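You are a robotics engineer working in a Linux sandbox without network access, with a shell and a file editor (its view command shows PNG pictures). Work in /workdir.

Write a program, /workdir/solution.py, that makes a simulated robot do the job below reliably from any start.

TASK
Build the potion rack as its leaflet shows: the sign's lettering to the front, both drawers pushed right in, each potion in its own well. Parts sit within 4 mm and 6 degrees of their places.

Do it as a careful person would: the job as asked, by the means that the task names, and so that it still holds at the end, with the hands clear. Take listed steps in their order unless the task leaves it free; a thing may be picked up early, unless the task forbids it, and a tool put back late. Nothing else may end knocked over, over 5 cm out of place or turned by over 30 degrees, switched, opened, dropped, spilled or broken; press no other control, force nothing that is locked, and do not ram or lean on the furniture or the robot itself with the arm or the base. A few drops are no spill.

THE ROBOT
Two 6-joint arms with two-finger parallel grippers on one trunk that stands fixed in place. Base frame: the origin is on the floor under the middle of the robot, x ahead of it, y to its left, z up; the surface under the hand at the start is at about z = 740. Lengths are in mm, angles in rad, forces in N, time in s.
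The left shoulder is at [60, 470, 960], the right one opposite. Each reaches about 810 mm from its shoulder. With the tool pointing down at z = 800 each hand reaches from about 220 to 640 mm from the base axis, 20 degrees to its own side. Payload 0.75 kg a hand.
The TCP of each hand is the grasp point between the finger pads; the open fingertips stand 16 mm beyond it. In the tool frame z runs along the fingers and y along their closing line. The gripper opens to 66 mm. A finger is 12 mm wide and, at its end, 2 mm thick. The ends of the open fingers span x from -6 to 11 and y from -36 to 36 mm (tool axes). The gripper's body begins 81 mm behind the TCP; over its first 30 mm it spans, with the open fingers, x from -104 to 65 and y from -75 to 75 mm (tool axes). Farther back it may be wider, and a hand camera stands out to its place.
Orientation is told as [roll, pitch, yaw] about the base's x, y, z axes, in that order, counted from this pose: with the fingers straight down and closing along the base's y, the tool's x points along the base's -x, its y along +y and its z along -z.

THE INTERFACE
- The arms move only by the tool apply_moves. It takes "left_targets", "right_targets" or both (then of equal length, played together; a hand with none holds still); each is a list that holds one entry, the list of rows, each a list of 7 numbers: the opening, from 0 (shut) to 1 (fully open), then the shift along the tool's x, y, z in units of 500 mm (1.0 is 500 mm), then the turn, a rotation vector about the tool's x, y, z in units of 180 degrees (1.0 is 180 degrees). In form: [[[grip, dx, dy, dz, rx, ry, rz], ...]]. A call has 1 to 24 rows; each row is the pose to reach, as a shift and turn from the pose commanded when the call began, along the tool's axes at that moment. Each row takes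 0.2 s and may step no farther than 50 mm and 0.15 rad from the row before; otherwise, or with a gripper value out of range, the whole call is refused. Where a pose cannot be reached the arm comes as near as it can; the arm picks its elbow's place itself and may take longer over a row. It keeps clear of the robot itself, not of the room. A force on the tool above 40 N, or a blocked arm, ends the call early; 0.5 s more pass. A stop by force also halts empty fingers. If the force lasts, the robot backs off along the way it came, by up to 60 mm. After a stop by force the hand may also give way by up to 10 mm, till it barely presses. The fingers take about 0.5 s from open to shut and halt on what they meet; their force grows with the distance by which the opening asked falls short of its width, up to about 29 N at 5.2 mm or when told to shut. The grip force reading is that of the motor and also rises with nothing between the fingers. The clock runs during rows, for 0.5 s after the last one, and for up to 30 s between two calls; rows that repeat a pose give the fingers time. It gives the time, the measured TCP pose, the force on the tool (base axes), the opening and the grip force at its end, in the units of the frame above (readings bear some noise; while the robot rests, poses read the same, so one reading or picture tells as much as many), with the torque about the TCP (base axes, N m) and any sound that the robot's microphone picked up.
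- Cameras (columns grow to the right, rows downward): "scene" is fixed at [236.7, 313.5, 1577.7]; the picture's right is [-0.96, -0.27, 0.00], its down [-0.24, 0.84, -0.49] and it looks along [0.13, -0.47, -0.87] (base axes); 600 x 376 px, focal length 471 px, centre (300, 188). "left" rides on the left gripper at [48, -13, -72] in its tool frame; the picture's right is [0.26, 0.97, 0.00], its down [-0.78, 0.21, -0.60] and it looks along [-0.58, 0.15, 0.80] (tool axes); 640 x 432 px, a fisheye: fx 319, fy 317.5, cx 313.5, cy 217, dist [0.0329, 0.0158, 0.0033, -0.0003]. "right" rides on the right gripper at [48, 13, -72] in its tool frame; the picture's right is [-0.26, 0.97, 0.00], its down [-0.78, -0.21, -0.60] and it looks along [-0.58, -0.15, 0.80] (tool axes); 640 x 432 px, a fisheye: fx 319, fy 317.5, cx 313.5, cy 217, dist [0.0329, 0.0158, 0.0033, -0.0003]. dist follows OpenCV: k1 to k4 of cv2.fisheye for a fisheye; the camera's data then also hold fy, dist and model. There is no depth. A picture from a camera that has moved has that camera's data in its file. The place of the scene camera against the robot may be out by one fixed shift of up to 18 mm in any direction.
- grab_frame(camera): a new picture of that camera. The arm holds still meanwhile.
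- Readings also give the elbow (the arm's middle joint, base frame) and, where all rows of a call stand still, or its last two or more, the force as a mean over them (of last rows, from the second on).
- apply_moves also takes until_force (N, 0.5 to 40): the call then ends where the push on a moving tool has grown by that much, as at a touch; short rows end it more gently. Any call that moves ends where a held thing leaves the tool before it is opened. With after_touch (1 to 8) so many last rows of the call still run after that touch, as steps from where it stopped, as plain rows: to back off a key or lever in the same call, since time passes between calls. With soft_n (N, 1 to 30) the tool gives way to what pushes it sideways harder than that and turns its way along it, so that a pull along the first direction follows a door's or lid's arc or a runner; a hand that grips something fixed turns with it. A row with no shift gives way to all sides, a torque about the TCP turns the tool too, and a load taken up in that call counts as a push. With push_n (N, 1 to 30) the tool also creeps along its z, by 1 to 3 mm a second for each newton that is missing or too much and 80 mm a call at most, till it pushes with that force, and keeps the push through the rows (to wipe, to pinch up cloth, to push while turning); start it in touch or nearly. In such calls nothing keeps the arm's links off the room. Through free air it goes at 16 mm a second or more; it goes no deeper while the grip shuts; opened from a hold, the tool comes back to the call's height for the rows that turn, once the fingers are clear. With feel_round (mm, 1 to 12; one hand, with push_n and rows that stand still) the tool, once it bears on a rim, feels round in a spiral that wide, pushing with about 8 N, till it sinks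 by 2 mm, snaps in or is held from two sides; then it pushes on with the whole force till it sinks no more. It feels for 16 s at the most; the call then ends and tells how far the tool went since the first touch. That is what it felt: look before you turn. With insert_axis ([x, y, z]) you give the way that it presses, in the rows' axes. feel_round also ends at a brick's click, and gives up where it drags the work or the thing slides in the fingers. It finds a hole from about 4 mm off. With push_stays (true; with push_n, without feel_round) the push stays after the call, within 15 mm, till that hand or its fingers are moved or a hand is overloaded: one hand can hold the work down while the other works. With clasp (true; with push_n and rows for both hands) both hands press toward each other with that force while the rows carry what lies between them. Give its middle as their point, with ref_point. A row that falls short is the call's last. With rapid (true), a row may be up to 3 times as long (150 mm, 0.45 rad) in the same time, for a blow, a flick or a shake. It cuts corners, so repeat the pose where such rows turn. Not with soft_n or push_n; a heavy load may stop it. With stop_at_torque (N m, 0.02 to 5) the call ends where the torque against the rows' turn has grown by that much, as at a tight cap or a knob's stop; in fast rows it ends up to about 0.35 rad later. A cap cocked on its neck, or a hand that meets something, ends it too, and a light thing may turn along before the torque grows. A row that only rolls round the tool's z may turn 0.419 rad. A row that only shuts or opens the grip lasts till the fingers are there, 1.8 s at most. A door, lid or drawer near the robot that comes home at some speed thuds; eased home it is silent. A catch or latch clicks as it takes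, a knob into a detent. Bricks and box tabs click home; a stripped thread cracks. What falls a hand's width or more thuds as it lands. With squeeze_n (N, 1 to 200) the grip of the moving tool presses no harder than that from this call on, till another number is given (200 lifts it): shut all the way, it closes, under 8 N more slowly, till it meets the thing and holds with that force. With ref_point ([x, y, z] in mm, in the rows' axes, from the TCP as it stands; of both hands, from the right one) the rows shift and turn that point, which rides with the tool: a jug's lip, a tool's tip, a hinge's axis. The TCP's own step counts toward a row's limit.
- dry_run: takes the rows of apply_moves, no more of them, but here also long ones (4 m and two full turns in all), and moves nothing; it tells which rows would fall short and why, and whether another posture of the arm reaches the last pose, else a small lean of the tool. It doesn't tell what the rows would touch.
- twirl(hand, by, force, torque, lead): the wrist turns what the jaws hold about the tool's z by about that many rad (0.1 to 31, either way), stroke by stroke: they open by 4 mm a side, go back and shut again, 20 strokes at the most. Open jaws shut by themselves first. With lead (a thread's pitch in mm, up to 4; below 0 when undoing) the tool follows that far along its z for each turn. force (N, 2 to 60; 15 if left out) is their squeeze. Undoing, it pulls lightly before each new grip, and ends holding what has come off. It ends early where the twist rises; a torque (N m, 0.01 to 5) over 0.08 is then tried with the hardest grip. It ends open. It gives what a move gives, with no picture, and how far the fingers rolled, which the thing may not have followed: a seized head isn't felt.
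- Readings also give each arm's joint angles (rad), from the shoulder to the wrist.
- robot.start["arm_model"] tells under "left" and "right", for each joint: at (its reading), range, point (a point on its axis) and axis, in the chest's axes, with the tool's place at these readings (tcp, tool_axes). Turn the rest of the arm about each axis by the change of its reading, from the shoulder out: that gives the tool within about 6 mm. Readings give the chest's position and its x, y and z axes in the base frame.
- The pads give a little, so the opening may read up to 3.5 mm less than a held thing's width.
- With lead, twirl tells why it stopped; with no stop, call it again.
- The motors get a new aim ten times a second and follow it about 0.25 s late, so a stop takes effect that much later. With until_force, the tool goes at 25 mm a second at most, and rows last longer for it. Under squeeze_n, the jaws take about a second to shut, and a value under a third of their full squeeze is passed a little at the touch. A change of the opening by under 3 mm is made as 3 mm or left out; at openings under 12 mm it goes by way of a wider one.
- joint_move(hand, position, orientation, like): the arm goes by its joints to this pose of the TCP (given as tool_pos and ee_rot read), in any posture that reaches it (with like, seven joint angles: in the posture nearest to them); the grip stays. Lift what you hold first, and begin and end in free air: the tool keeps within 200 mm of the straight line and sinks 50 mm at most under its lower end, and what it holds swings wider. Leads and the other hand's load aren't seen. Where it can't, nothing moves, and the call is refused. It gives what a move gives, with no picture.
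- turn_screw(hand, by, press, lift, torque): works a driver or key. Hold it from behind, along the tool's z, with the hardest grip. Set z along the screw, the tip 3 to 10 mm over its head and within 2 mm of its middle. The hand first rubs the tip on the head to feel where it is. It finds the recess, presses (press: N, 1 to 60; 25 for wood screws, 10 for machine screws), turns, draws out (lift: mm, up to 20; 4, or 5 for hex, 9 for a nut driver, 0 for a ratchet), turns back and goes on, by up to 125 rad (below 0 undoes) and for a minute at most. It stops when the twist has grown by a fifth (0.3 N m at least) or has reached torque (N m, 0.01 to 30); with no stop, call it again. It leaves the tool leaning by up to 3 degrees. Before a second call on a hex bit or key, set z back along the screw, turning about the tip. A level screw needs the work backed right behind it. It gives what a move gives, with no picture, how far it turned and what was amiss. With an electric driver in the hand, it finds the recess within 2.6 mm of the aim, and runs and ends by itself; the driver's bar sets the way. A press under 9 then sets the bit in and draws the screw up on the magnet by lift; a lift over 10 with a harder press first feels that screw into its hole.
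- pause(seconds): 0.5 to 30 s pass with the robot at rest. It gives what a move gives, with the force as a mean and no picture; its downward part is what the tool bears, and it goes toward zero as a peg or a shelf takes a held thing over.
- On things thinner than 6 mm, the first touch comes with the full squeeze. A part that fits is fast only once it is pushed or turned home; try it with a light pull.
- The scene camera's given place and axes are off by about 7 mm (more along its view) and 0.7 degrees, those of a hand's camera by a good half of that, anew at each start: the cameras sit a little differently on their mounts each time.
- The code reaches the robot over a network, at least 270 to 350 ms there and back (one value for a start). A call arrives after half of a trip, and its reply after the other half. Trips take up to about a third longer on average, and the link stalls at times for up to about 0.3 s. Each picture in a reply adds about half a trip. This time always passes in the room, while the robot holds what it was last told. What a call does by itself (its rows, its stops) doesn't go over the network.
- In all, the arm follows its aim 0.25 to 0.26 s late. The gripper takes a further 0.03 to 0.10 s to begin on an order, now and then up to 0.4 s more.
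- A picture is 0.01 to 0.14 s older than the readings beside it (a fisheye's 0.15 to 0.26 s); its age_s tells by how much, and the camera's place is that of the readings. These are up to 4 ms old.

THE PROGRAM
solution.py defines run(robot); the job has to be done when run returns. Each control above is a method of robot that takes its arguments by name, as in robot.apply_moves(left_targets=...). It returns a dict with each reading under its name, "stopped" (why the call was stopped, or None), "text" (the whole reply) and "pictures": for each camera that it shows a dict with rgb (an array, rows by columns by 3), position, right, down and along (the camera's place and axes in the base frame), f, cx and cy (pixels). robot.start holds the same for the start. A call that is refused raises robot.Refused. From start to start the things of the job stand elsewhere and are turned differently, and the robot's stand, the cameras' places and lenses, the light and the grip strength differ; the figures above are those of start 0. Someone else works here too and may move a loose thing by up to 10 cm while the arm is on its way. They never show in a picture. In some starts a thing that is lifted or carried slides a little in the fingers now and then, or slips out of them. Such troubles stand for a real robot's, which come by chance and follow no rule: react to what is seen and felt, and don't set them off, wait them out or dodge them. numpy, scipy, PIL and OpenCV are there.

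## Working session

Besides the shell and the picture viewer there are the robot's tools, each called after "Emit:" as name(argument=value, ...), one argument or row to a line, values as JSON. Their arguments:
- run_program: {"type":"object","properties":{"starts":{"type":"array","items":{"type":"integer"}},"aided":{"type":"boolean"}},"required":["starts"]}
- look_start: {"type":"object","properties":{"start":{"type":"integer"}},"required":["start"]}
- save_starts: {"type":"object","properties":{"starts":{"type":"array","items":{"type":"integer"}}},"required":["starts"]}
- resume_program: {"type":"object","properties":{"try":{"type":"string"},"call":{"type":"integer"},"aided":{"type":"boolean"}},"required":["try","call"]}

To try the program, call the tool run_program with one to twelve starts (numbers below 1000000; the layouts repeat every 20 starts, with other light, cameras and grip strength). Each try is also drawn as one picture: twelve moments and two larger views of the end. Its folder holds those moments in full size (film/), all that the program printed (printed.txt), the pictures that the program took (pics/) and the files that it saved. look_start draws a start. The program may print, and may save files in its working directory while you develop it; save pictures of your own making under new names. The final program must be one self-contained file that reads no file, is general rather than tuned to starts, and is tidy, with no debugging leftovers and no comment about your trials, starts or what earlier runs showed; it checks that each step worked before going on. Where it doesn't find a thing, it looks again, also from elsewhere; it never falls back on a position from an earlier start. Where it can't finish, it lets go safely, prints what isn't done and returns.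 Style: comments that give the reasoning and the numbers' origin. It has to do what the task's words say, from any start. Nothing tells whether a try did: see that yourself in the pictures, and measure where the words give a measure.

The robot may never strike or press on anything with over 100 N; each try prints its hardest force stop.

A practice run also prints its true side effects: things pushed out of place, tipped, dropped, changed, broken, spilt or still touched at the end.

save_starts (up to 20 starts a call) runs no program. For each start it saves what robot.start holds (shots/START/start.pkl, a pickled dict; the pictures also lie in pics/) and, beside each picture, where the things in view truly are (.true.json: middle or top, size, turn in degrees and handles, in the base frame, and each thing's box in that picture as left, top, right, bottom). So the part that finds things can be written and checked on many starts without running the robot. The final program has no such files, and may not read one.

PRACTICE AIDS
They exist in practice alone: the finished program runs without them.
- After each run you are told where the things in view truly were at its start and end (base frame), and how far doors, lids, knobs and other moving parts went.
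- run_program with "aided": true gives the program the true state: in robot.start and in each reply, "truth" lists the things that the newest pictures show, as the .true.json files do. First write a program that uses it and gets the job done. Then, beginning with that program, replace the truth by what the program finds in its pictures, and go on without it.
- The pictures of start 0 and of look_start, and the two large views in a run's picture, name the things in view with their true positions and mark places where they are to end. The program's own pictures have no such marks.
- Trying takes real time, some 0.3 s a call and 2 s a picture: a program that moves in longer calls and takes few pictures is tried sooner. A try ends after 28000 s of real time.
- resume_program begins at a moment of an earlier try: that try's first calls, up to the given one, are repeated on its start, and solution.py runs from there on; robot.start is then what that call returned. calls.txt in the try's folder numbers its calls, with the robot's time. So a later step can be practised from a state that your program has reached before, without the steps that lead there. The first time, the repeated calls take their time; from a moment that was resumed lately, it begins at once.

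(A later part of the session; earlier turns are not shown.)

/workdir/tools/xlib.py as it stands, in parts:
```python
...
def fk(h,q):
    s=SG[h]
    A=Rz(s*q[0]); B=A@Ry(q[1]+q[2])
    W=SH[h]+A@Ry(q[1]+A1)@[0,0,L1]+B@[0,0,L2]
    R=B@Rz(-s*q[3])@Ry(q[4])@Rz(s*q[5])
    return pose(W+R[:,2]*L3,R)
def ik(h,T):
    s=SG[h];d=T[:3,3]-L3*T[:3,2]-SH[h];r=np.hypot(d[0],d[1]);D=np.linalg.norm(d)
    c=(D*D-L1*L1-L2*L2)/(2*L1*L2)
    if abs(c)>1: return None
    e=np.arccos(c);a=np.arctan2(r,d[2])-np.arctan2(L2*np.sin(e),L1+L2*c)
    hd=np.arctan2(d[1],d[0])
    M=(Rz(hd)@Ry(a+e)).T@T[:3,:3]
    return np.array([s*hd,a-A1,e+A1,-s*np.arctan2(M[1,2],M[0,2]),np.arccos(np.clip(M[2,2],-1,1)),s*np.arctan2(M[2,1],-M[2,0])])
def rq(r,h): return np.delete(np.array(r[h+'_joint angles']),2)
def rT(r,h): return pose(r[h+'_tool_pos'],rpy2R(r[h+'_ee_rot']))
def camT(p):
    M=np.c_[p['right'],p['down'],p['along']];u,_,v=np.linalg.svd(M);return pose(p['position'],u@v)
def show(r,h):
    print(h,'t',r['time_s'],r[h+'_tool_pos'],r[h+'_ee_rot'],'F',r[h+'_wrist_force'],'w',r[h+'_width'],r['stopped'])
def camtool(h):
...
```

View /workdir/tmp/a.png

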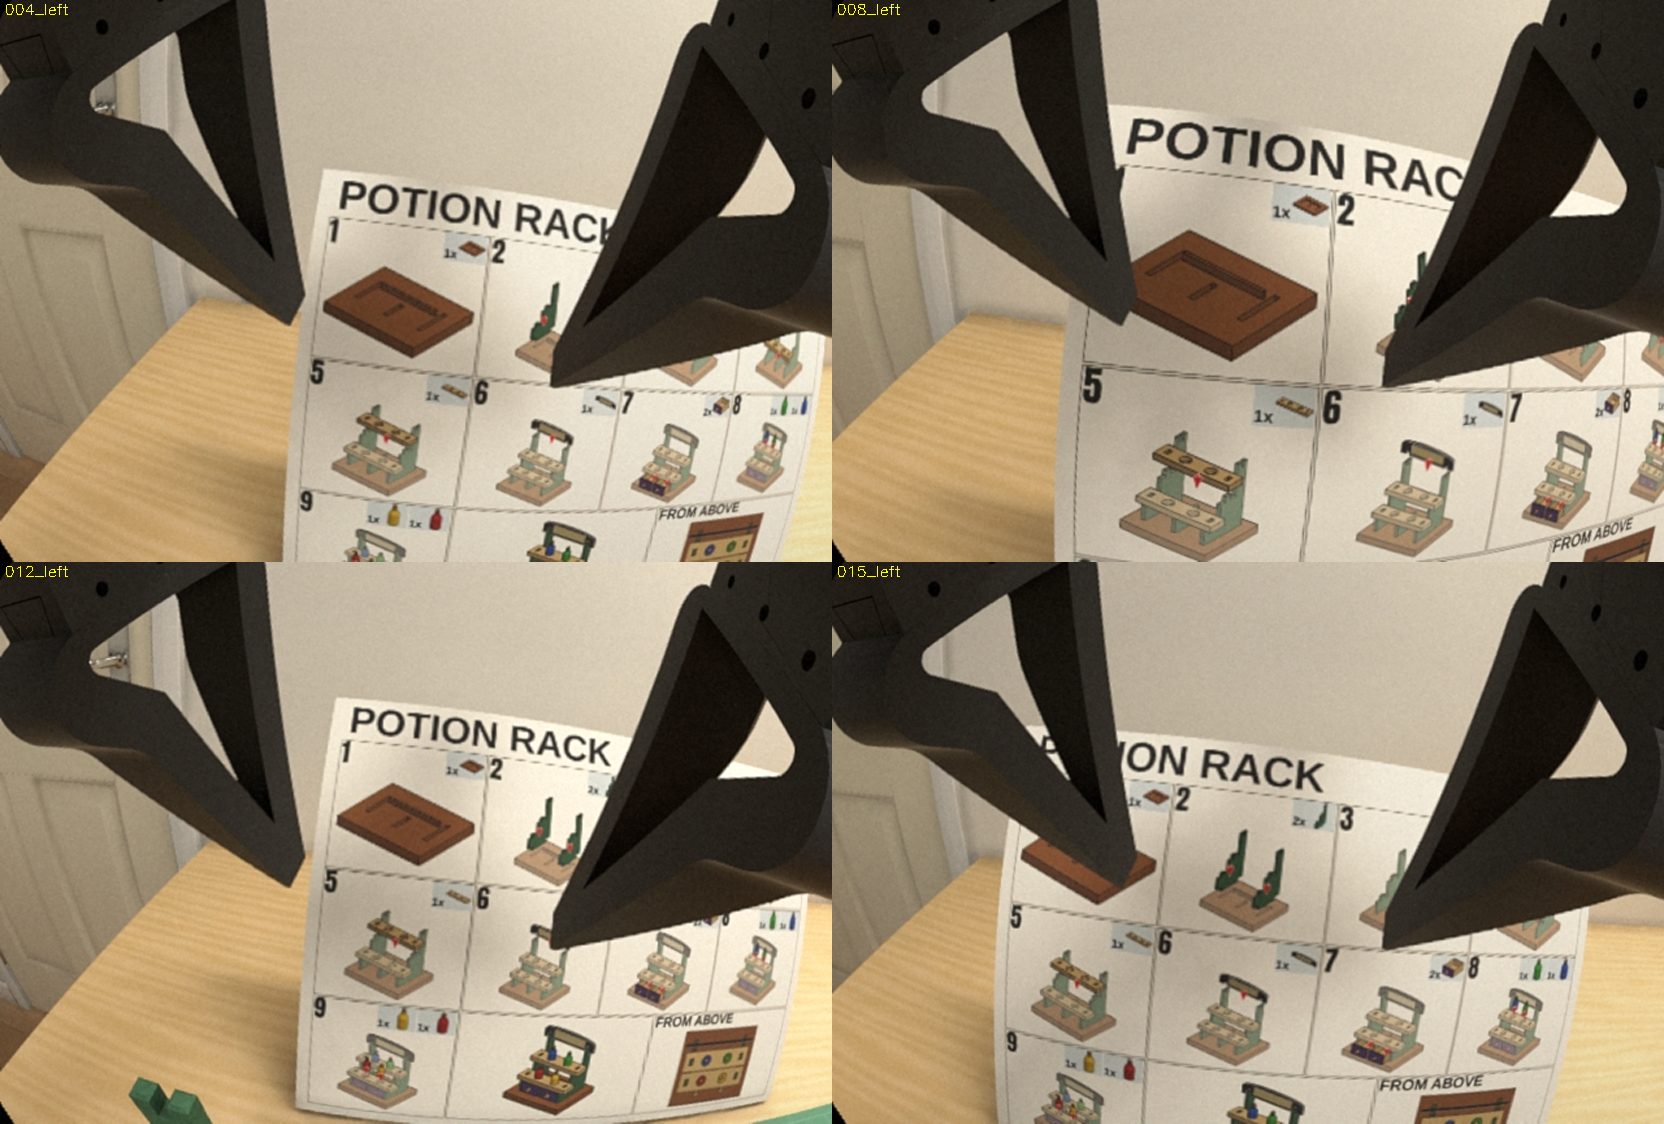

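View /workdir/tmp/b.png

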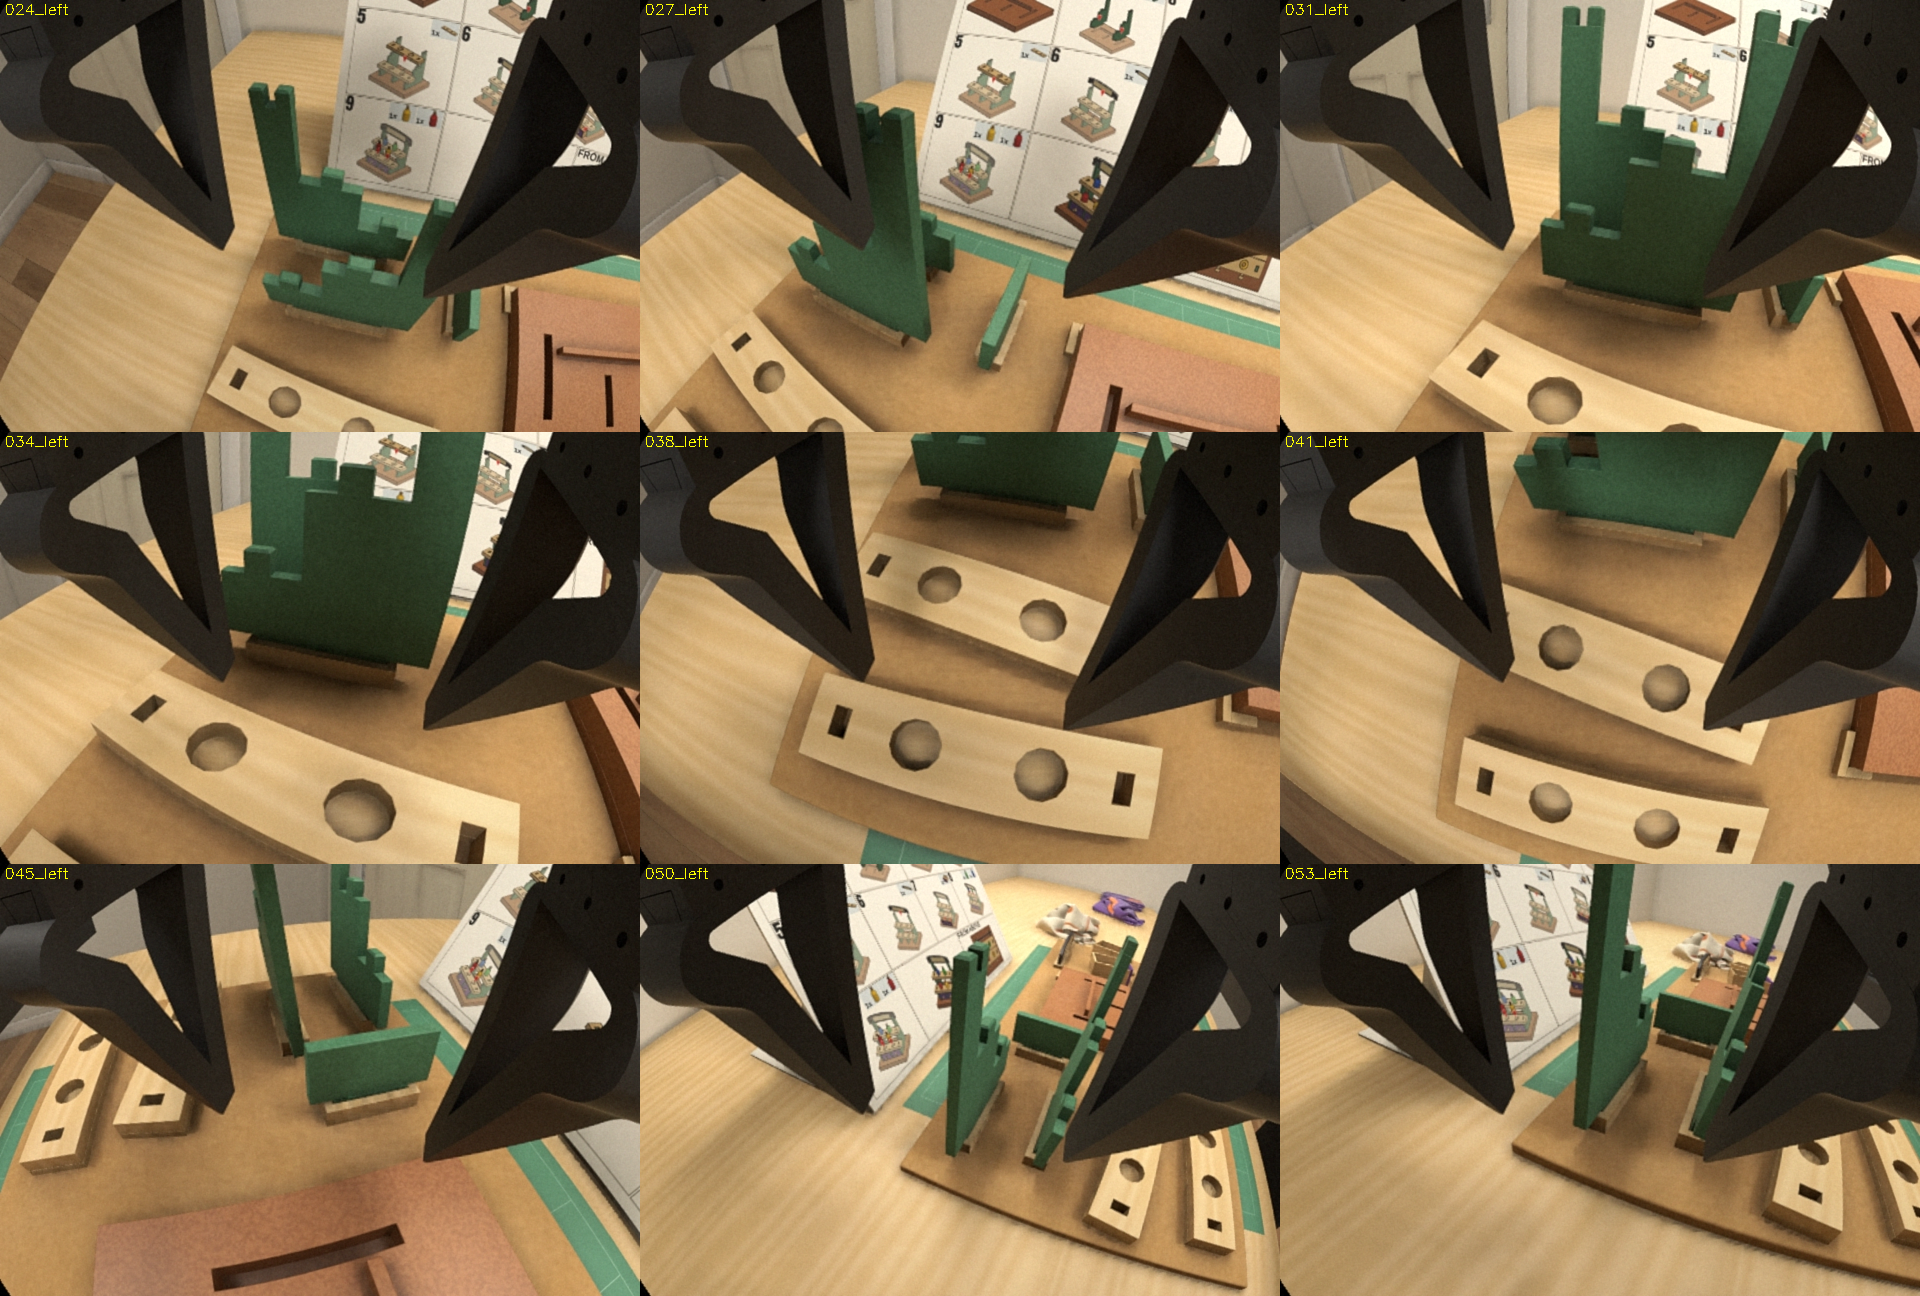

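View /workdir/tmp/c.png

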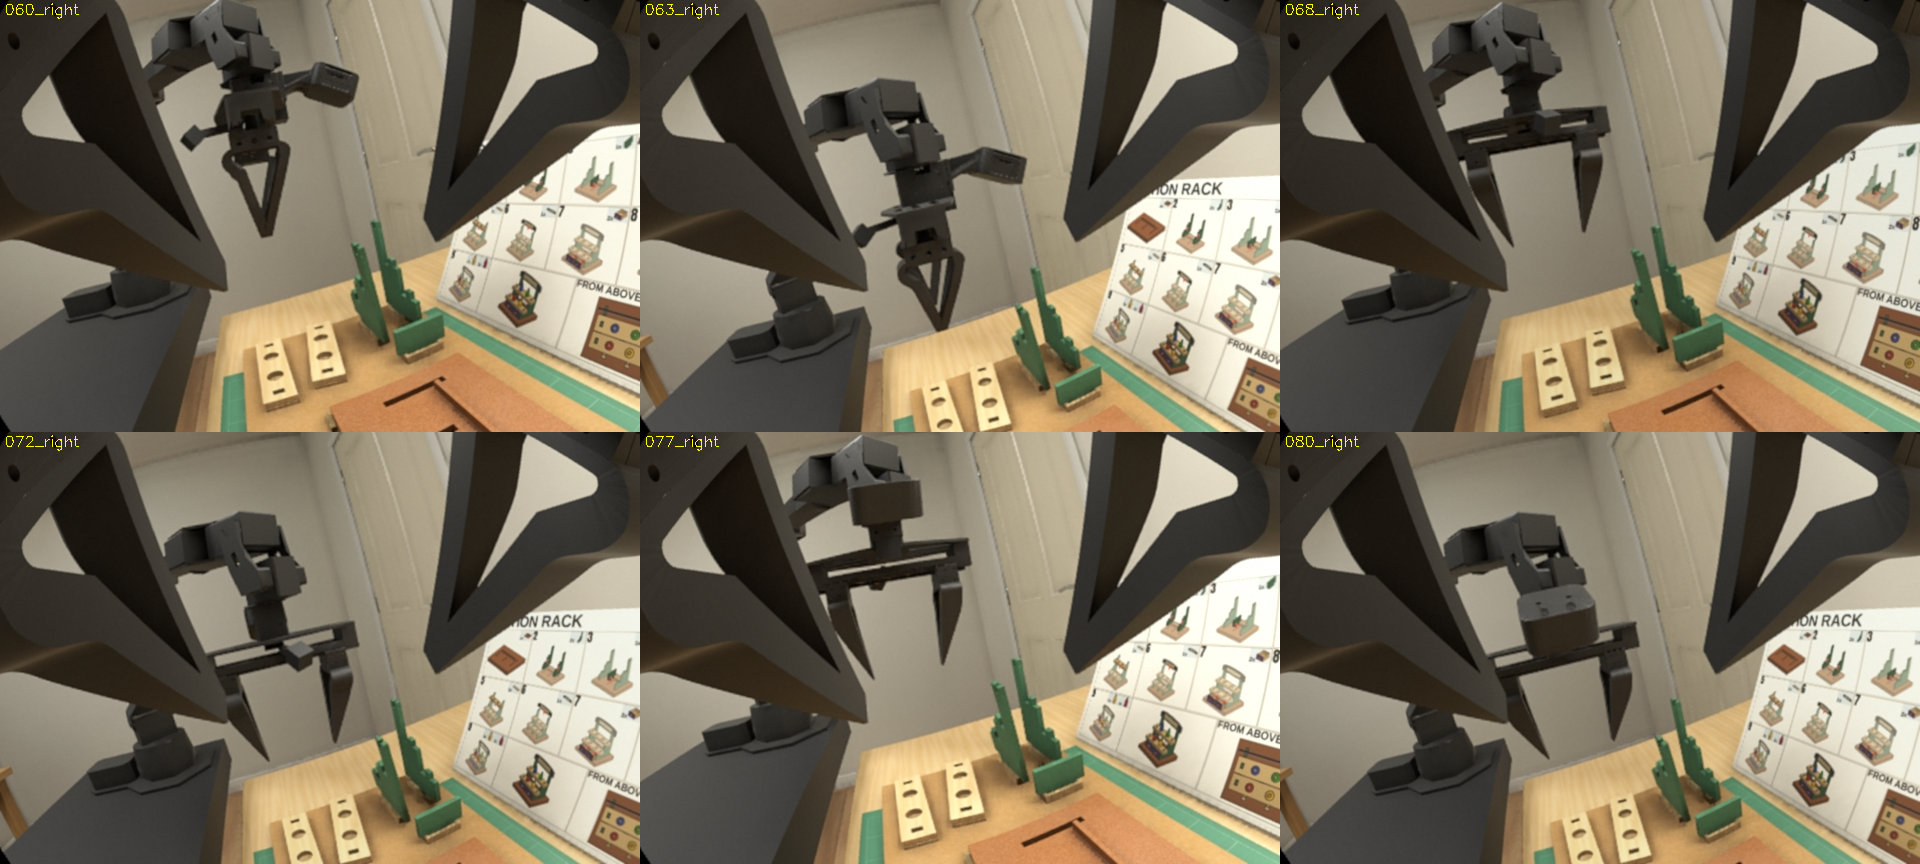

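View /workdir/tmp/d.png

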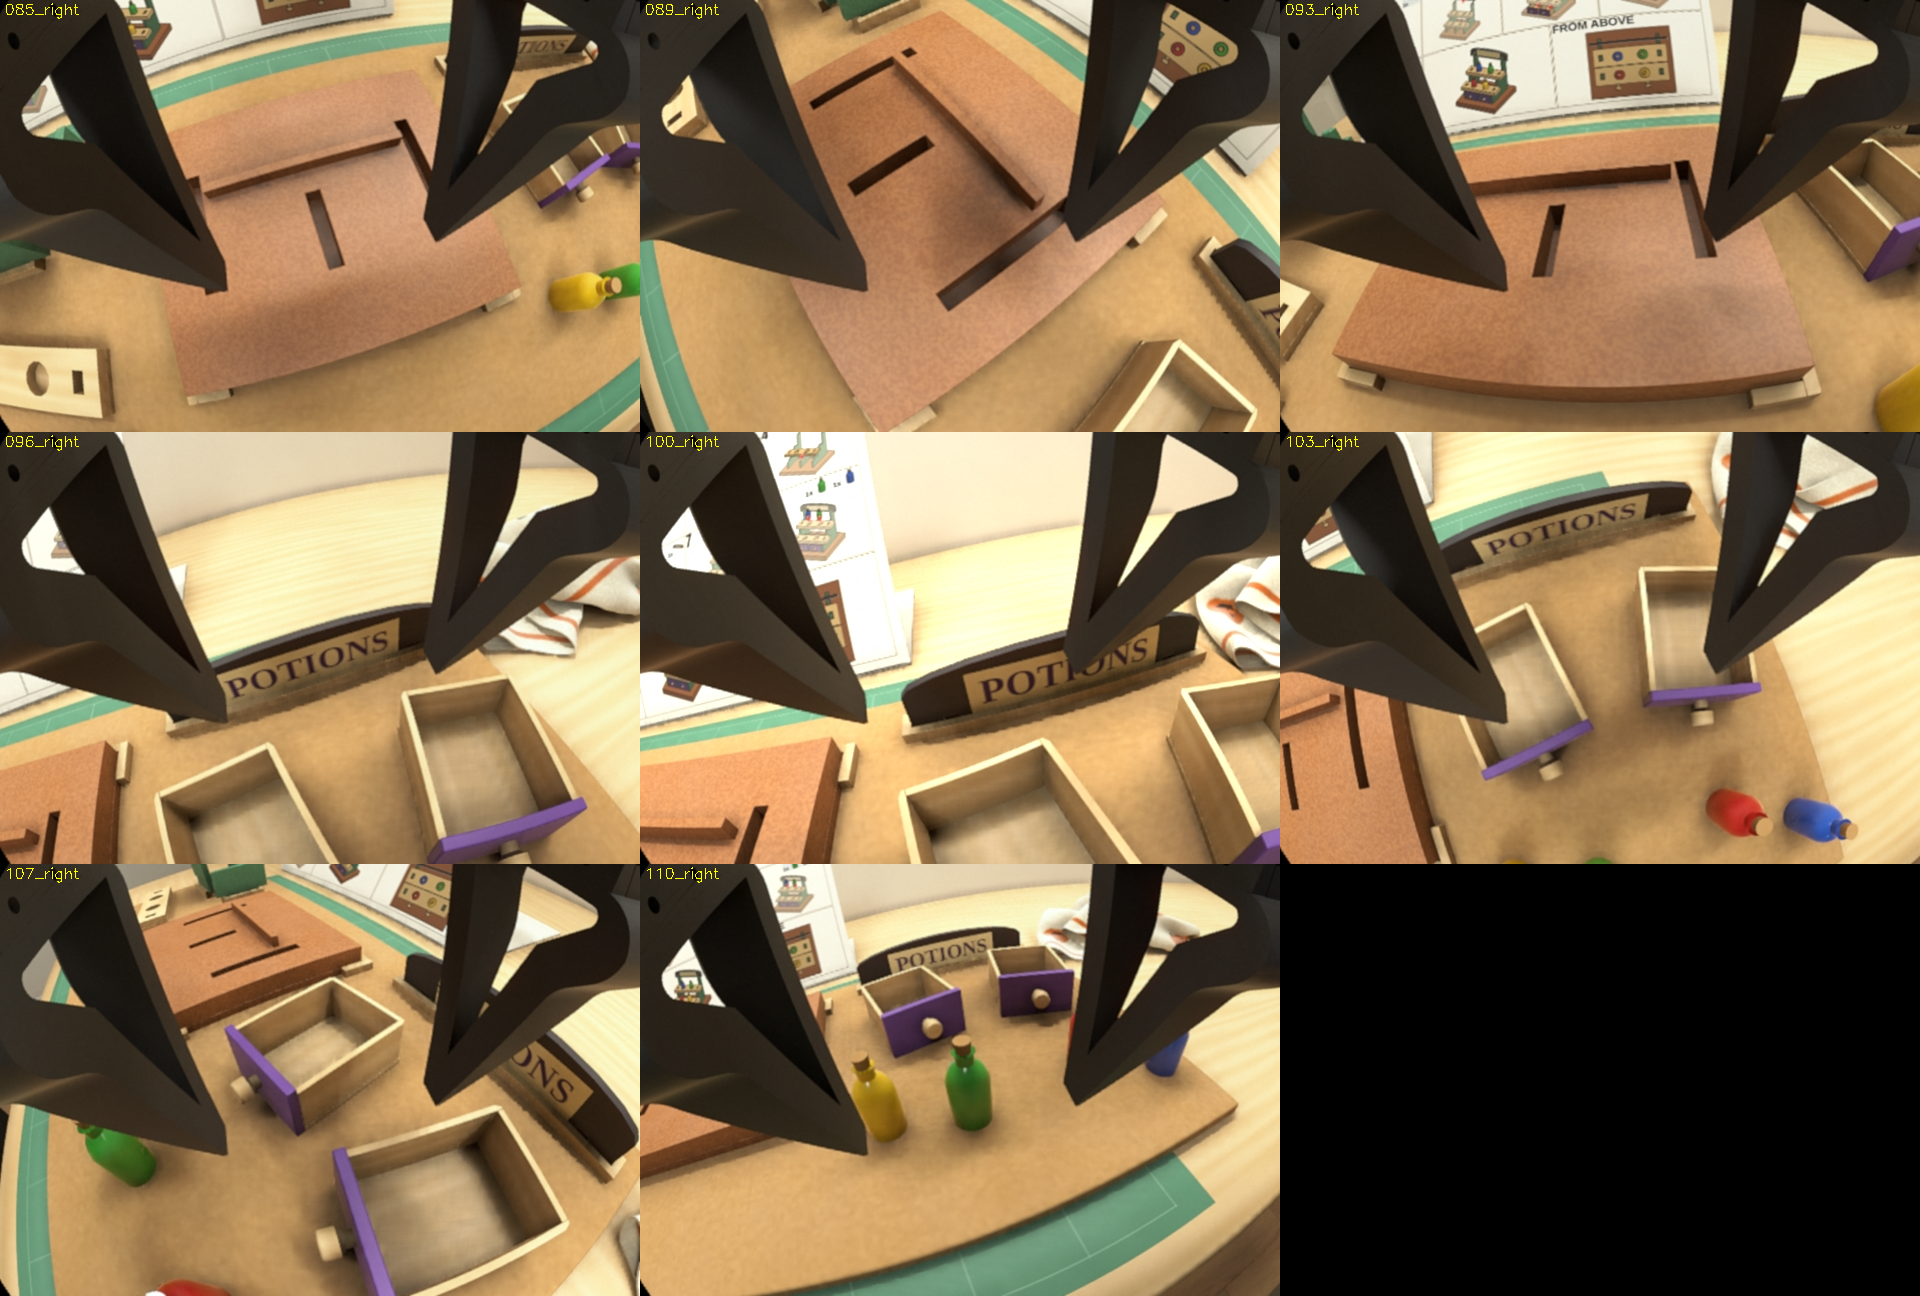

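```bash
cd /workdir; cat > tmp/t.py <<'E'
import sys; sys.path.insert(0,'tools')
from xlib import *
np.set_printoptions(precision=1,suppress=True,linewidth=170)
D=pickle.load(open('runs/004_start11/data.pkl','rb'));L=D['log'];i=L.index('fric')
q0=ik('right',L[i-1]['cmd']);T0=L[i-1]['cmd']
for e in L[i+1:][:57]+L[i+58:][::2]:
    h=e['h'];qc=ik(h,e['cmd']);q=rq(e['r'],h);T=rT(e['r'],h)
    print((qc-q0)*1e3,'err',(qc-q)*1e3,'p',T[:3,3]-T0[:3,3],'F',np.array(e['r'][h+'_wrist_force']))
E
python3 tmp/t.py | sed 's/  */ /g'
```

```text
[ -4.4 7.6 -12.1 0. 4.5 -4.4] err [ -1.3 -8.1 -12.7 2. 1.3 0.7] p [ 0.2 -2.3 -7. ] F [-3.5 -4.1 -1.6]
[ -8.7 15.3 -24.4 0. 9.1 -8.7] err [-2.6 -8.4 -8. 2. -1. -0.6] p [ 3.4 -1.1 -6.3] F [-3.3 -3.7 -0.9]
[-13. 23. -36.9 0. 13.8 -13. ] err [-2.9 -9.6 -9.4 2. 1.7 0.1] p [ 6.3 -1.3 -7.4] F [-3.8 -3.4 -1.4]
[-17.3 30.9 -49.5 0. 18.6 -17.3] err [ -2.2 -10.8 -12.1 2. 3.5 -0.2] p [ 9.3 -1.2 -7.9] F [-4.4 -2.9 -1.8]
[-21.5 38.8 -62.3 0. 23.5 -21.5] err [ -1.4 -7.9 -15.9 -0. 6.4 0.6] p [12.1 -2. -8.4] F [-3.3 -3.2 -1. ]
[-17.3 30.9 -49.5 0. 18.6 -17.3] err [ 2.8 -15.8 -3.1 -0. -0.5 4.8] p [12.2 -2. -8.2] F [-0.9 0. 0.5]
[-13. 23. -36.9 0. 13.8 -13. ] err [ 4.1 -23.6 7.6 -0. -3.3 5.1] p [10.8 -1.3 -8.7] F [2.7 1.4 1.1]
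[ -8.7 15.3 -24.4 0. 9.1 -8.7] err [ 4.4 -31.4 10. -0. -8. 6.4] p [ 7.6 -1.6 -11.7] F [2.6 2. 0.4]
[ -4.4 7.6 -12.1 0. 4.5 -4.4] err [ 5.7 -37.1 9.3 -0. -7.7 5.7] p [ 4.4 -2. -15. ] F [3.6 2.6 0.6]
[0. 0. 0. 0. 0. 0.] err [ 5.1 -44.7 11.4 -0. -10.2 6.1] p [ 1.7 -1.7 -17.8] F [3.9 4.1 0.6]
[ 4.4 -7.5 12. 0. -4.4 4.4] err [ 3.5 -47.2 7.4 -0. -7.6 5.5] p [ -2.1 -2. -19.2] F [4. 2.9 0.6]
[ 8.9 -15. 23.7 0. -8.8 8.9] err [ 3. -44.7 5.2 -0. -4.9 5. ] p [ -5.6 -1.9 -18.7] F [4.9 4.6 0.3]
[ 13.4 -22.4 35.4 0. -13. 13.4] err [ 4.5 -45. 6.8 -0. -7.2 5.5] p [ -8. -2.1 -18.6] F [ 4.1 4.1 -0.1]
[ 17.9 -29.7 46.8 0. -17.2 17.9] err [ 3.1 -46.4 11.3 -0. -9.4 5.1] p [-10.9 -1. -18.2] F [4. 3. 1.5]
[ 22.5 -36.9 58.2 0. -21.3 22.5] err [ 2.6 -46.6 10.6 -0. -8.4 4.6] p [-13.8 -1.3 -18.2] F [ 2.7 4.2 -0.8]
[ 14.9 -24.8 39.2 0. -14.4 14.9] err [ -1. -34.5 -8.3 -0. -1.6 0. ] p [-12.8 -2.2 -17.9] F [ 0.3 0.4 -1.1]
[ 7.4 -12.5 19.8 0. -7.3 7.4] err [ -1.5 -22.2 -12.7 -0. 1.5 -0.5] p [ -8.4 -2.1 -13.8] F [-3.1 -2. -1.7]
[0. 0. 0. 0. 0. 0.] err [ -1.9 -9.7 -14.6 -0. 0.8 1.1] p [-3.5 -2.4 -8.4] F [-2.1 -2.3 -1.3]
[ 4.7 7.2 -11.4 0. 4.2 4.7] err [ 3.8 -4.5 -14. -0. -0.9 5.8] p [-1.8 -1. -5.8] F [-4.1 -4. -1.1]
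[ 9.3 14.4 -23. 0. 8.6 9.3] err [ 5.4 -2.3 -16.5 -0. 2.4 5.4] p [-1.8 1.5 -6.1] F [-2.5 -4.4 -1.5]
[ 13.9 21.7 -34.7 0. 13. 13.9] err [ 3. -4. -14.3 -0. 0.8 5. ] p [-1.9 5.1 -6. ] F [-3.6 -3.5 -1. ]
[ 18.4 29.1 -46.6 0. 17.5 18.4] err [ 3.5 -3.6 -18.2 -0. 4.4 5.5] p [-1.7 7.4 -6.6] F [-3.3 -3.6 -2.1]
[ 22.9 36.6 -58.7 0. 22.1 22.9] err [ 3. -5.1 -16.3 -0. 3. 5. ] p [-1.5 11. -7.2] F [-3.4 -4.1 -0.9]
[ 18.4 29.1 -46.6 0. 17.5 18.4] err [ -3.5 -12.6 -4.2 -0. -1.6 -1.5] p [-2. 11.5 -7. ] F [ 0. -0.4 0.6]
[ 13.9 21.7 -34.7 0. 13. 13.9] err [ -4. -20. 4.7 -0. -4.2 -2. ] p [-1.7 10. -8. ] F [2.1 2.2 1.3]
[ 9.3 14.4 -23. 0. 8.6 9.3] err [ -3.6 -27.3 4.5 -0. -4.6 -1.6] p [ -1.8 6.9 -11.4] F [1.6 2.6 1.1]
[ 4.7 7.2 -11.4 0. 4.2 4.7] err [ -4.2 -34.5 9. -0. -5.9 -1.2] p [ -1.3 4.6 -13.4] F [2.5 3.2 0.7]
[0. 0. 0. 0. 0. 0.] err [ -3.9 -41.7 6.4 -0. -6.2 -0.9] p [ -1.9 0.7 -16.9] F [ 3.5 3.8 -0.1]
[-4.7 -7.1 11.2 0. -4.2 -4.7] err [ -1.6 -44.8 4.7 -0. -5.3 0.4] p [ -1.8 -2.9 -19.3] F [3.6 3.7 0.4]
[ -9.4 -14.1 22.3 0. -8.2 -9.4] err [ -3.3 -46.8 7.8 -0. -6.4 -1.3] p [ -1.4 -5.6 -19.2] F [3.7 2.5 0.6]
[-14.2 -21. 33.3 0. -12.3 -14.2] err [ -3.1 -46.7 9.7 -0. -6.4 -1.1] p [ -0.9 -8.1 -18.7] F [3.9 3.6 0.2]
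[-19. -27.9 44.1 0. -16.2 -19. ] err [ -1.9 -46.6 10.5 -0. -8.3 -0.9] p [ -0.7 -11.4 -18.1] F [ 3.5 2.7 -0.1]
[-23.9 -34.7 54.7 0. -20. -23.9] err [ -1.8 -48.4 10.2 -0. -7.2 0.2] p [ -0.7 -14.1 -18.7] F [ 3.7 3.3 -0.4]
[-15.8 -23.3 36.9 0. -13.6 -15.8] err [ 2.3 -37. -7.7 -0. -0.7 4.3] p [ -1.7 -13.2 -18.6] F [-0.3 -0.1 -1.9]
[ -7.9 -11.8 18.7 0. -6.9 -7.9] err [ 2.2 -25.4 -11.9 -0. 0.9 2.2] p [ -2.3 -8. -14.5] F [-1.8 -2.7 -1.5]
[0. 0. 0. 0. 0. 0.] err [ 3.1 -13.7 -7.6 -0. -3.2 3.1] p [-1.7 -2.9 -8.1] F [-3. -2.8 -1. ]
[ 0. -2.2 -6.8 0. 8.9 0. ] err [ 3.1 -15.8 -7.3 -0. -1.2 3.1] p [-1.3 -2.7 -6.4] F [-3. -3.2 -1.2]
[ 0. -4.2 -13.7 0. 17.9 0. ] err [ 1.1 -17.9 -7.2 -0. -2.3 3.1] p [-1.7 -2.6 -4.4] F [-2.2 -2.8 -1.1]
[ 0. -6.2 -20.7 0. 26.9 0. ] err [ 1.1 -19.9 -7.3 -0. -2.2 3.1] p [-1.5 -2.5 -2.5] F [-1.5 -2.7 -1.7]
[ 0. -8.1 -27.9 0. 36. 0. ] err [ 1.1 -21.8 -6.4 -0. -2.2 3.1] p [-1.5 -2.2 0. ] F [-3.2 -1.8 -1.1]
[ 0. -9.9 -35.2 0. 45.1 0. ] err [ 1.1 -23.6 -13.7 -0. -0.1 3.1] p [-2. -2.7 0.5] F [-2.5 -1.7 -2.2]
[ 0. -8.1 -27.9 0. 36. 0. ] err [ 1.1 -21.8 -2.4 -0. -7.2 3.1] p [-1.4 -2.2 1. ] F [-1.5 -0.8 -0.6]
[ 0. -6.2 -20.7 0. 26.9 0. ] err [ 1.1 -19.9 4.7 -0. -7.2 3.1] p [-0.2 -1.1 1.1] F [0.4 0.9 1.2]
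[ 0. -4.2 -13.7 0. 17.9 0. ] err [ 1.1 -17.9 6.8 -0. -8.3 3.1] p [ 0.2 -0.6 -0.1] F [1.9 2.1 1.4]
[ 0. -2.2 -6.8 0. 8.9 0. ] err [ 1.1 -15.8 4.7 -0. -6.2 3.1] p [ 0. -0.9 -2.7] F [1.6 2.8 0.7]
[0. 0. 0. 0. 0. 0.] err [ 1.1 -13.7 4.4 -0. -5.2 3.1] p [ 0.2 -0.6 -4.7] F [0.6 0.7 1.4]
[ 0. 2.2 6.7 0. -8.9 0. ] err [ 1.1 -11.4 0.1 -0. -5.1 3.1] p [-0.4 -1.4 -7.7] F [1.7 1.1 0.9]
[ 0. 4.6 13.2 0. -17.8 0. ] err [ 1.1 -9.1 5.6 -0. -6.9 3.1] p [ 0.3 -0.5 -8.2] F [0.2 0.5 1.7]
[ 0. 7. 19.6 0. -26.6 0. ] err [ 1.1 -6.7 6. -0. -8.8 3.1] p [ 0.2 -0.8 -9.9] F [1.5 0. 1.5]
[ 0. 9.5 25.9 0. -35.4 0. ] err [ 1.1 -7.2 5.3 -0. -6.6 3.1] p [ 0. -0.6 -13.6] F [0.7 0.7 1.7]
[ 0. 12.1 32.1 0. -44.1 0. ] err [ 1.1 -6.6 6.5 -0. -7.3 3.1] p [ 0.6 -0.2 -16.2] F [0.2 0.1 2. ]
[ 0. 7.8 21.7 0. -29.5 0. ] err [ 1.1 -12.9 -3.8 -0. 2.3 3.1] p [ -0.5 -1.2 -16.3] F [ 0.2 -0.9 0.2]
[ 0. 3.8 11. 0. -14.8 0. ] err [ 1.1 -16.9 -14.5 -0. 3. 3.1] p [ -2.3 -2.8 -16.4] F [-2.7 -3.2 -1.1]
[0. 0. 0. 0. 0. 0.] err [ 1.1 -20.7 -9.6 -0. 0.8 3.1] p [ -1.9 -2.5 -12.4] F [-2.7 -2.5 -1.4]
[ -4.7 -7.1 11.3 -11.3 -14.4 -7.1] err [ -3.6 -27.7 -0.3 -18.3 1.4 -1. ] p [ -0.7 0.2 -12.6] F [1.8 1.7 0.3]
[ -9.4 -14. 22.5 -22.7 -28.8 -14.5] err [ -1.3 -34.7 8. -41.7 -9. 0.6] p [ -0.4 -0.3 -13.3] F [2.6 2.8 1.7]
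[-14.2 -20.8 33.7 -34.3 -43.1 -22.3] err [ -4.1 -39.5 7.1 -62.3 -6.3 -0.1] p [ -0.8 -0.3 -17.1] F [2.9 3.5 0.5]
[-19. -27.6 44.8 -46.1 -57.3 -30.3] err [ -3.9 -43.3 2.2 -86.1 -2.4 0.9] p [ -1. -0.8 -19.2] F [4. 3.8 0.1]
[ -9.4 -14. 22.5 -22.7 -28.8 -14.5] err [ 3.7 -27.7 -18. -46.7 10. 3.6] p [ -2.1 -3.9 -18.5] F [-2.3 -1.6 -1.2]
[0. 0. 0. 0. 0. 0.] err [ 6.1 -15.7 -13.6 -5. 5.8 3.1] p [ -1. -3.5 -10.6] F [-3.3 -3.3 -1.7]
[ 9.3 14.4 -22.7 22. 29.1 13.4] err [ 3.4 -6.2 -13.3 43. 2.9 7.5] p [-1.2 -3.1 -6.3] F [-2.9 -2.1 -1.3]
[ 18.4 29.3 -45.7 43.4 58.5 25.8] err [ 2.5 -5.4 -15.3 85.4 5.3 3.9] p [-2.1 -2.5 -6.7] F [-4.1 -3.4 -1. ]
[0. 0. 0. 0. 0. 0.] err [ -3.9 -34.7 7.4 3. -8.2 -0.9] p [ -1.1 0.3 -13.7] F [ 1.7 3. -0.4]
[ -8.7 15.3 -24.2 -20.7 30.9 -12.6] err [ -2.6 -19.4 -14.7 -41.7 4.7 2.5] p [ -3.4 -1.4 -12.9] F [-2.7 -1.4 -1.7]
[-17.3 31.1 -48.6 -40.8 62.1 -24.1] err [ -2.2 -5.6 -13.2 -78.8 1.9 -4. ] p [-2.8 -1.8 -5.9] F [-3.5 -3.3 -1. ]
[ -8.7 15.3 -24.2 -20.7 30.9 -12.6] err [ 2.4 -21.4 -0.7 -41.7 -3.3 2.5] p [ 0. -2.1 -9.6] F [1.6 2.1 1.4]
[0. 0. 0. 0. 0. 0.] err [ 3.1 -34.7 -0.6 -5. -1.2 3.1] p [ -0.6 -1.1 -16.2] F [4.7 3.9 1.1]
[ 8.9 -14.9 23.9 21.4 -30.6 13.7] err [ 5. -45.6 7.4 37.4 -8.8 2.8] p [ 0.3 -1.7 -19. ] F [4.4 3.9 0.3]
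[ 17.9 -29.3 47.6 43.5 -61. 28.6] err [ 0. -46. 8. 87.5 -8.1 1.7] p [ -0.6 -0.6 -19.1] F [3.4 3.7 0. ]
[0. 0. 0. 0. 0. 0.] err [ -1.9 -13.7 -16.6 3. 7.8 -0.9] p [ -2.8 -2.1 -11.4] F [-1.8 -3. -1.4]
[ 0. 0. 0. 0. 0. -30.] err [ -0.9 -15.7 -6.6 -2. -1.2 1.1] p [-2.1 -1.5 -8.3] F [-1.7 -1.7 0. ]
[ 0. 0. 0. 0. 0. -60.] err [ -0.9 -15.7 -4.6 -2. -1.2 -2.9] p [-1.8 -1.4 -8.1] F [ 0.6 0. -0.3]
[ 0. 0. 0. 0. 0. -30.] err [ -0.9 -15.7 -4.6 -2. -1.2 6.1] p [-1.7 -1.3 -8.1] F [-0.6 -0.1 -0.1]
[0. 0. 0. 0. 0. 0.] err [ -0.9 -15.7 -4.6 -2. -1.2 6.1] p [-1.7 -1.3 -8.1] F [-2. -0.6 -0.8]
[ 0. 0. 0. 0. 0. 30.] err [ -0.9 -15.7 -4.6 -2. -1.2 3.1] p [-1.6 -1.3 -8.1] F [-0.4 -0.4 -0.1]
[ 0. 0. 0. 0. 0. 60.] err [ -0.9 -15.7 -2.6 -0. -1.2 3.1] p [-1.6 -1.3 -8.1] F [-1.1 -0.4 -0.1]
[0. 0. 0. 0. 0. 0.] err [ -0.9 -15.7 -2.6 -0. -1.2 -5.9] p [-1.2 -0.8 -8. ] F [-0.6 -0.3 -0.2]
```

```bash
cd /workdir; sed -i 's/Rz(-s\*q\[3\])/Rz(s*q[3])/; s/-s\*np.arctan2(M\[1,2\]/s*np.arctan2(M[1,2]/' tools/xlib.py
cat > tools/vx.py <<'E'
import sys; sys.path.insert(0,'/workdir/tools')
from xlib import *
import cv2
def proj(p,X):
    r=np.hypot(X[...,0],X[...,1])+1e-9;t=np.arctan2(r,X[...,2]);k=p['dist'];t2=t*t
    d=t*(1+t2*(k[0]+t2*(k[1]+t2*(k[2]+t2*k[3]))))/r
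    return np.stack([p['f']*d*X[...,0]+p['cx'],p['fy']*d*X[...,1]+p['cy']],-1)
def ortho(p,C,o,u,v,w,h,s=4):
    a,b=np.meshgrid(np.arange(-w*s//2,w*s//2)/s,np.arange(-h*s//2,h*s//2)/s)
    X=np.array(o)+a[...,None]*np.array(u)+b[...,None]*np.array(v)
    uv=proj(p,(X-C[:3,3])@C[:3,:3]).astype('f4')
    im=cv2.remap(p['rgb'][...,::-1].copy(),uv,None,cv2.INTER_CUBIC)
    for k in range(-200,200,10):
        x=int((k+w/2)*s);y=int((k+h/2)*s)
        for j in range(-200,200,10): cv2.circle(im,(x,int((j+h/2)*s)),1,(255,255,0),-1)
        if k%20==0: cv2.putText(im,str(k),(x-8,12),0,.4,(0,0,255));cv2.putText(im,str(k),(0,y+4),0,.4,(0,0,255))
    return im
E
cat > tmp/t.py <<'E'
from vx import *
D=pickle.load(open('runs/004_start11/data.pkl','rb'));ps=D['pics']
print([(i,p['tag']) for i,p in enumerate(ps)])
def o(i,*a): return ortho(ps[i]['p'],camT(ps[i]['p']),*a)
a=o(20,[428,-30,770],[0,-1,0],[-1,0,0],220,200,3.5)
b=o(7,[454,214,831],[0,-1,0],[0,0,-1],220,200,3.5)
c=o(9,[320,195,763],[0,-1,0],[-1,0,0],220,100,3.5)
d=o(11,[488,114,775],[1,0,0],[0,0,-1],220,100,3.5)
e=o(25,[518,-252,770],[0,-1,0],[0,0,-1],220,100,3.5)
f=o(27,[422,-298,779],[1,0,0],[0,-1,0],220,100,3.5)
cv2.imwrite('tmp/a.png',np.vstack([np.hstack([a,b]),np.hstack([c,d]),np.hstack([e,f])]))
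E
PYTHONPATH=tools python3 tmp/t.py
```

```text
Traceback (most recent call last):
  File "/workdir/tmp/t.py", line 1, in <module>
    from vx import *
  File "/workdir/tools/vx.py", line 3, in <module>
    import cv2
ModuleNotFoundError: No module named 'cv2'
```

View /workdir/tmp/a.png

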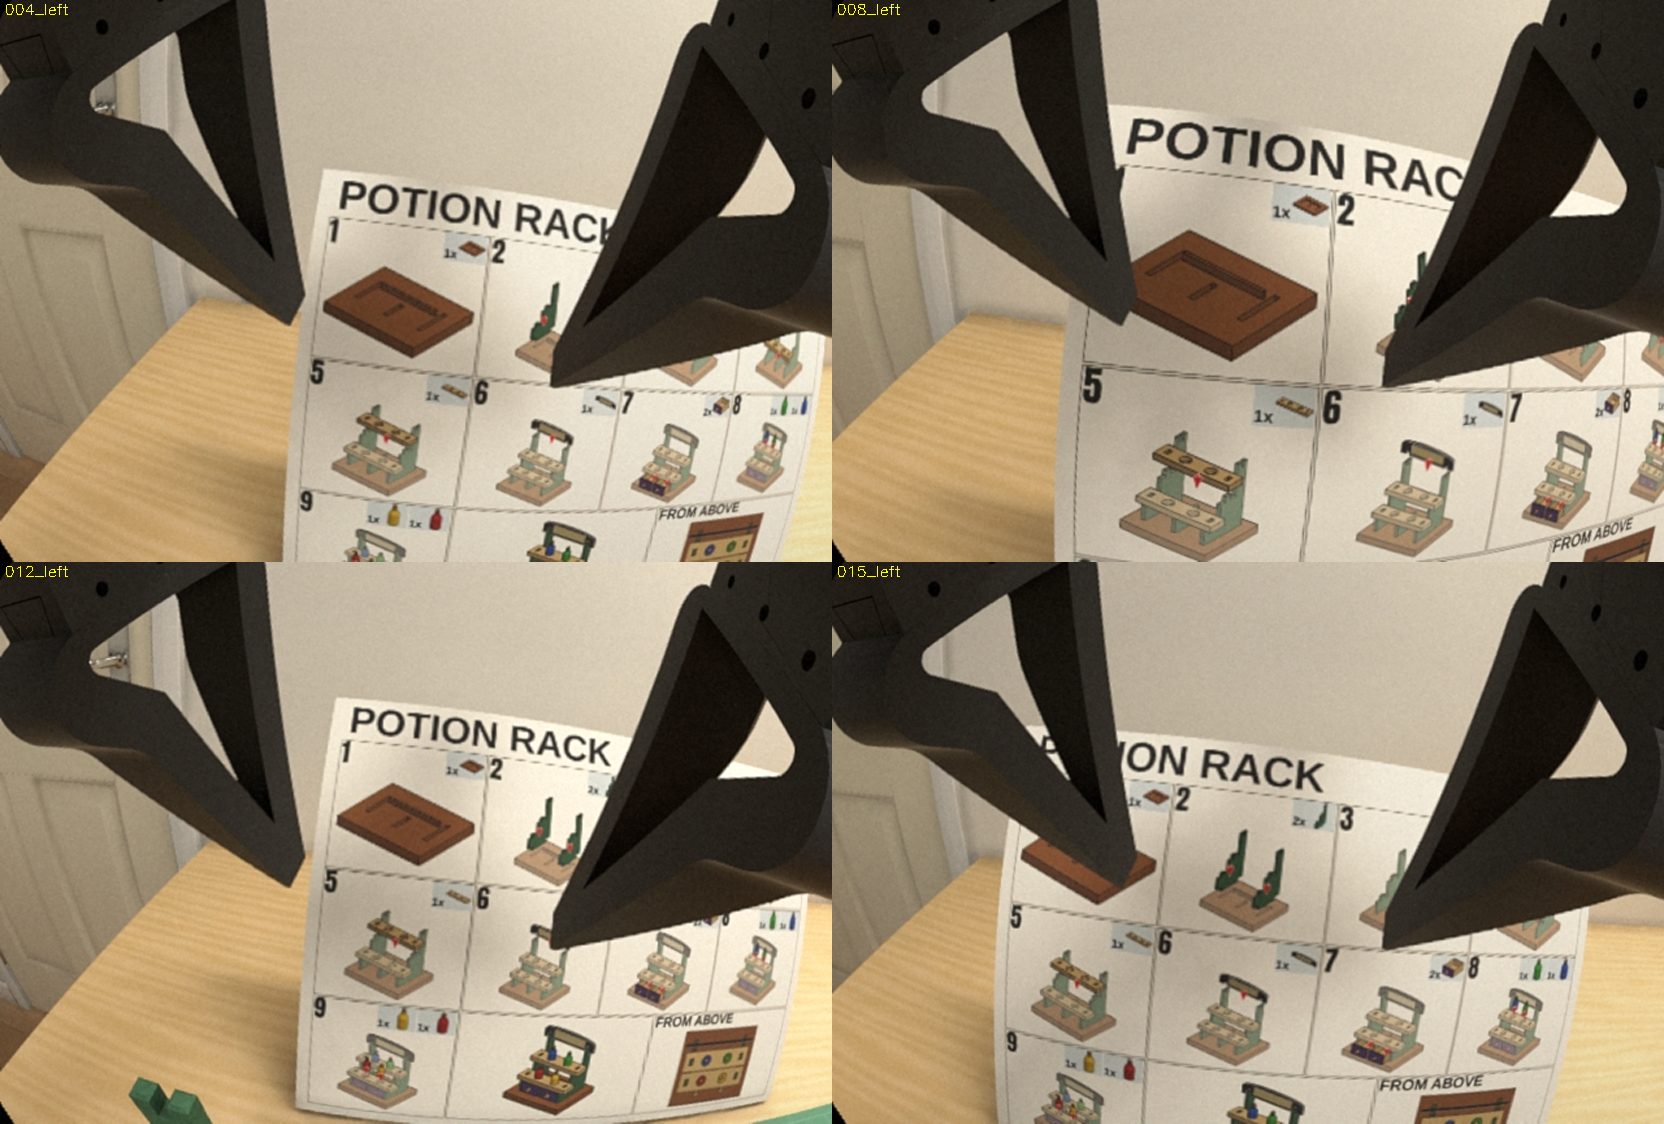

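```bash
cd /workdir; cat > py <<'E'
#!/bin/bash
PYTHONPATH=$PYTHONPATH:/workdir/tools:/workdir OMP_NUM_THREADS=1 OPENBLAS_NUM_THREADS=1 exec python3 "$@"
E
chmod +x py; ./py tmp/t.py
```

```text
[(0, ''), (1, 'leaf'), (2, ''), (3, ''), (4, ''), (5, 'sides'), (6, 'sides'), (7, 'sides'), (8, 'sides'), (9, 'treads'), (10, 'treads'), (11, 'div'), (12, 'sides'), (13, 'sides'), (14, 'grip'), (15, 'grip'), (16, 'grip'), (17, 'grip'), (18, 'grip'), (19, 'grip'), (20, 'plinth'), (21, 'plinth'), (22, 'plinth'), (23, 'sign'), (24, 'sign'), (25, 'drawers'), (26, 'drawers'), (27, 'potions')]
```

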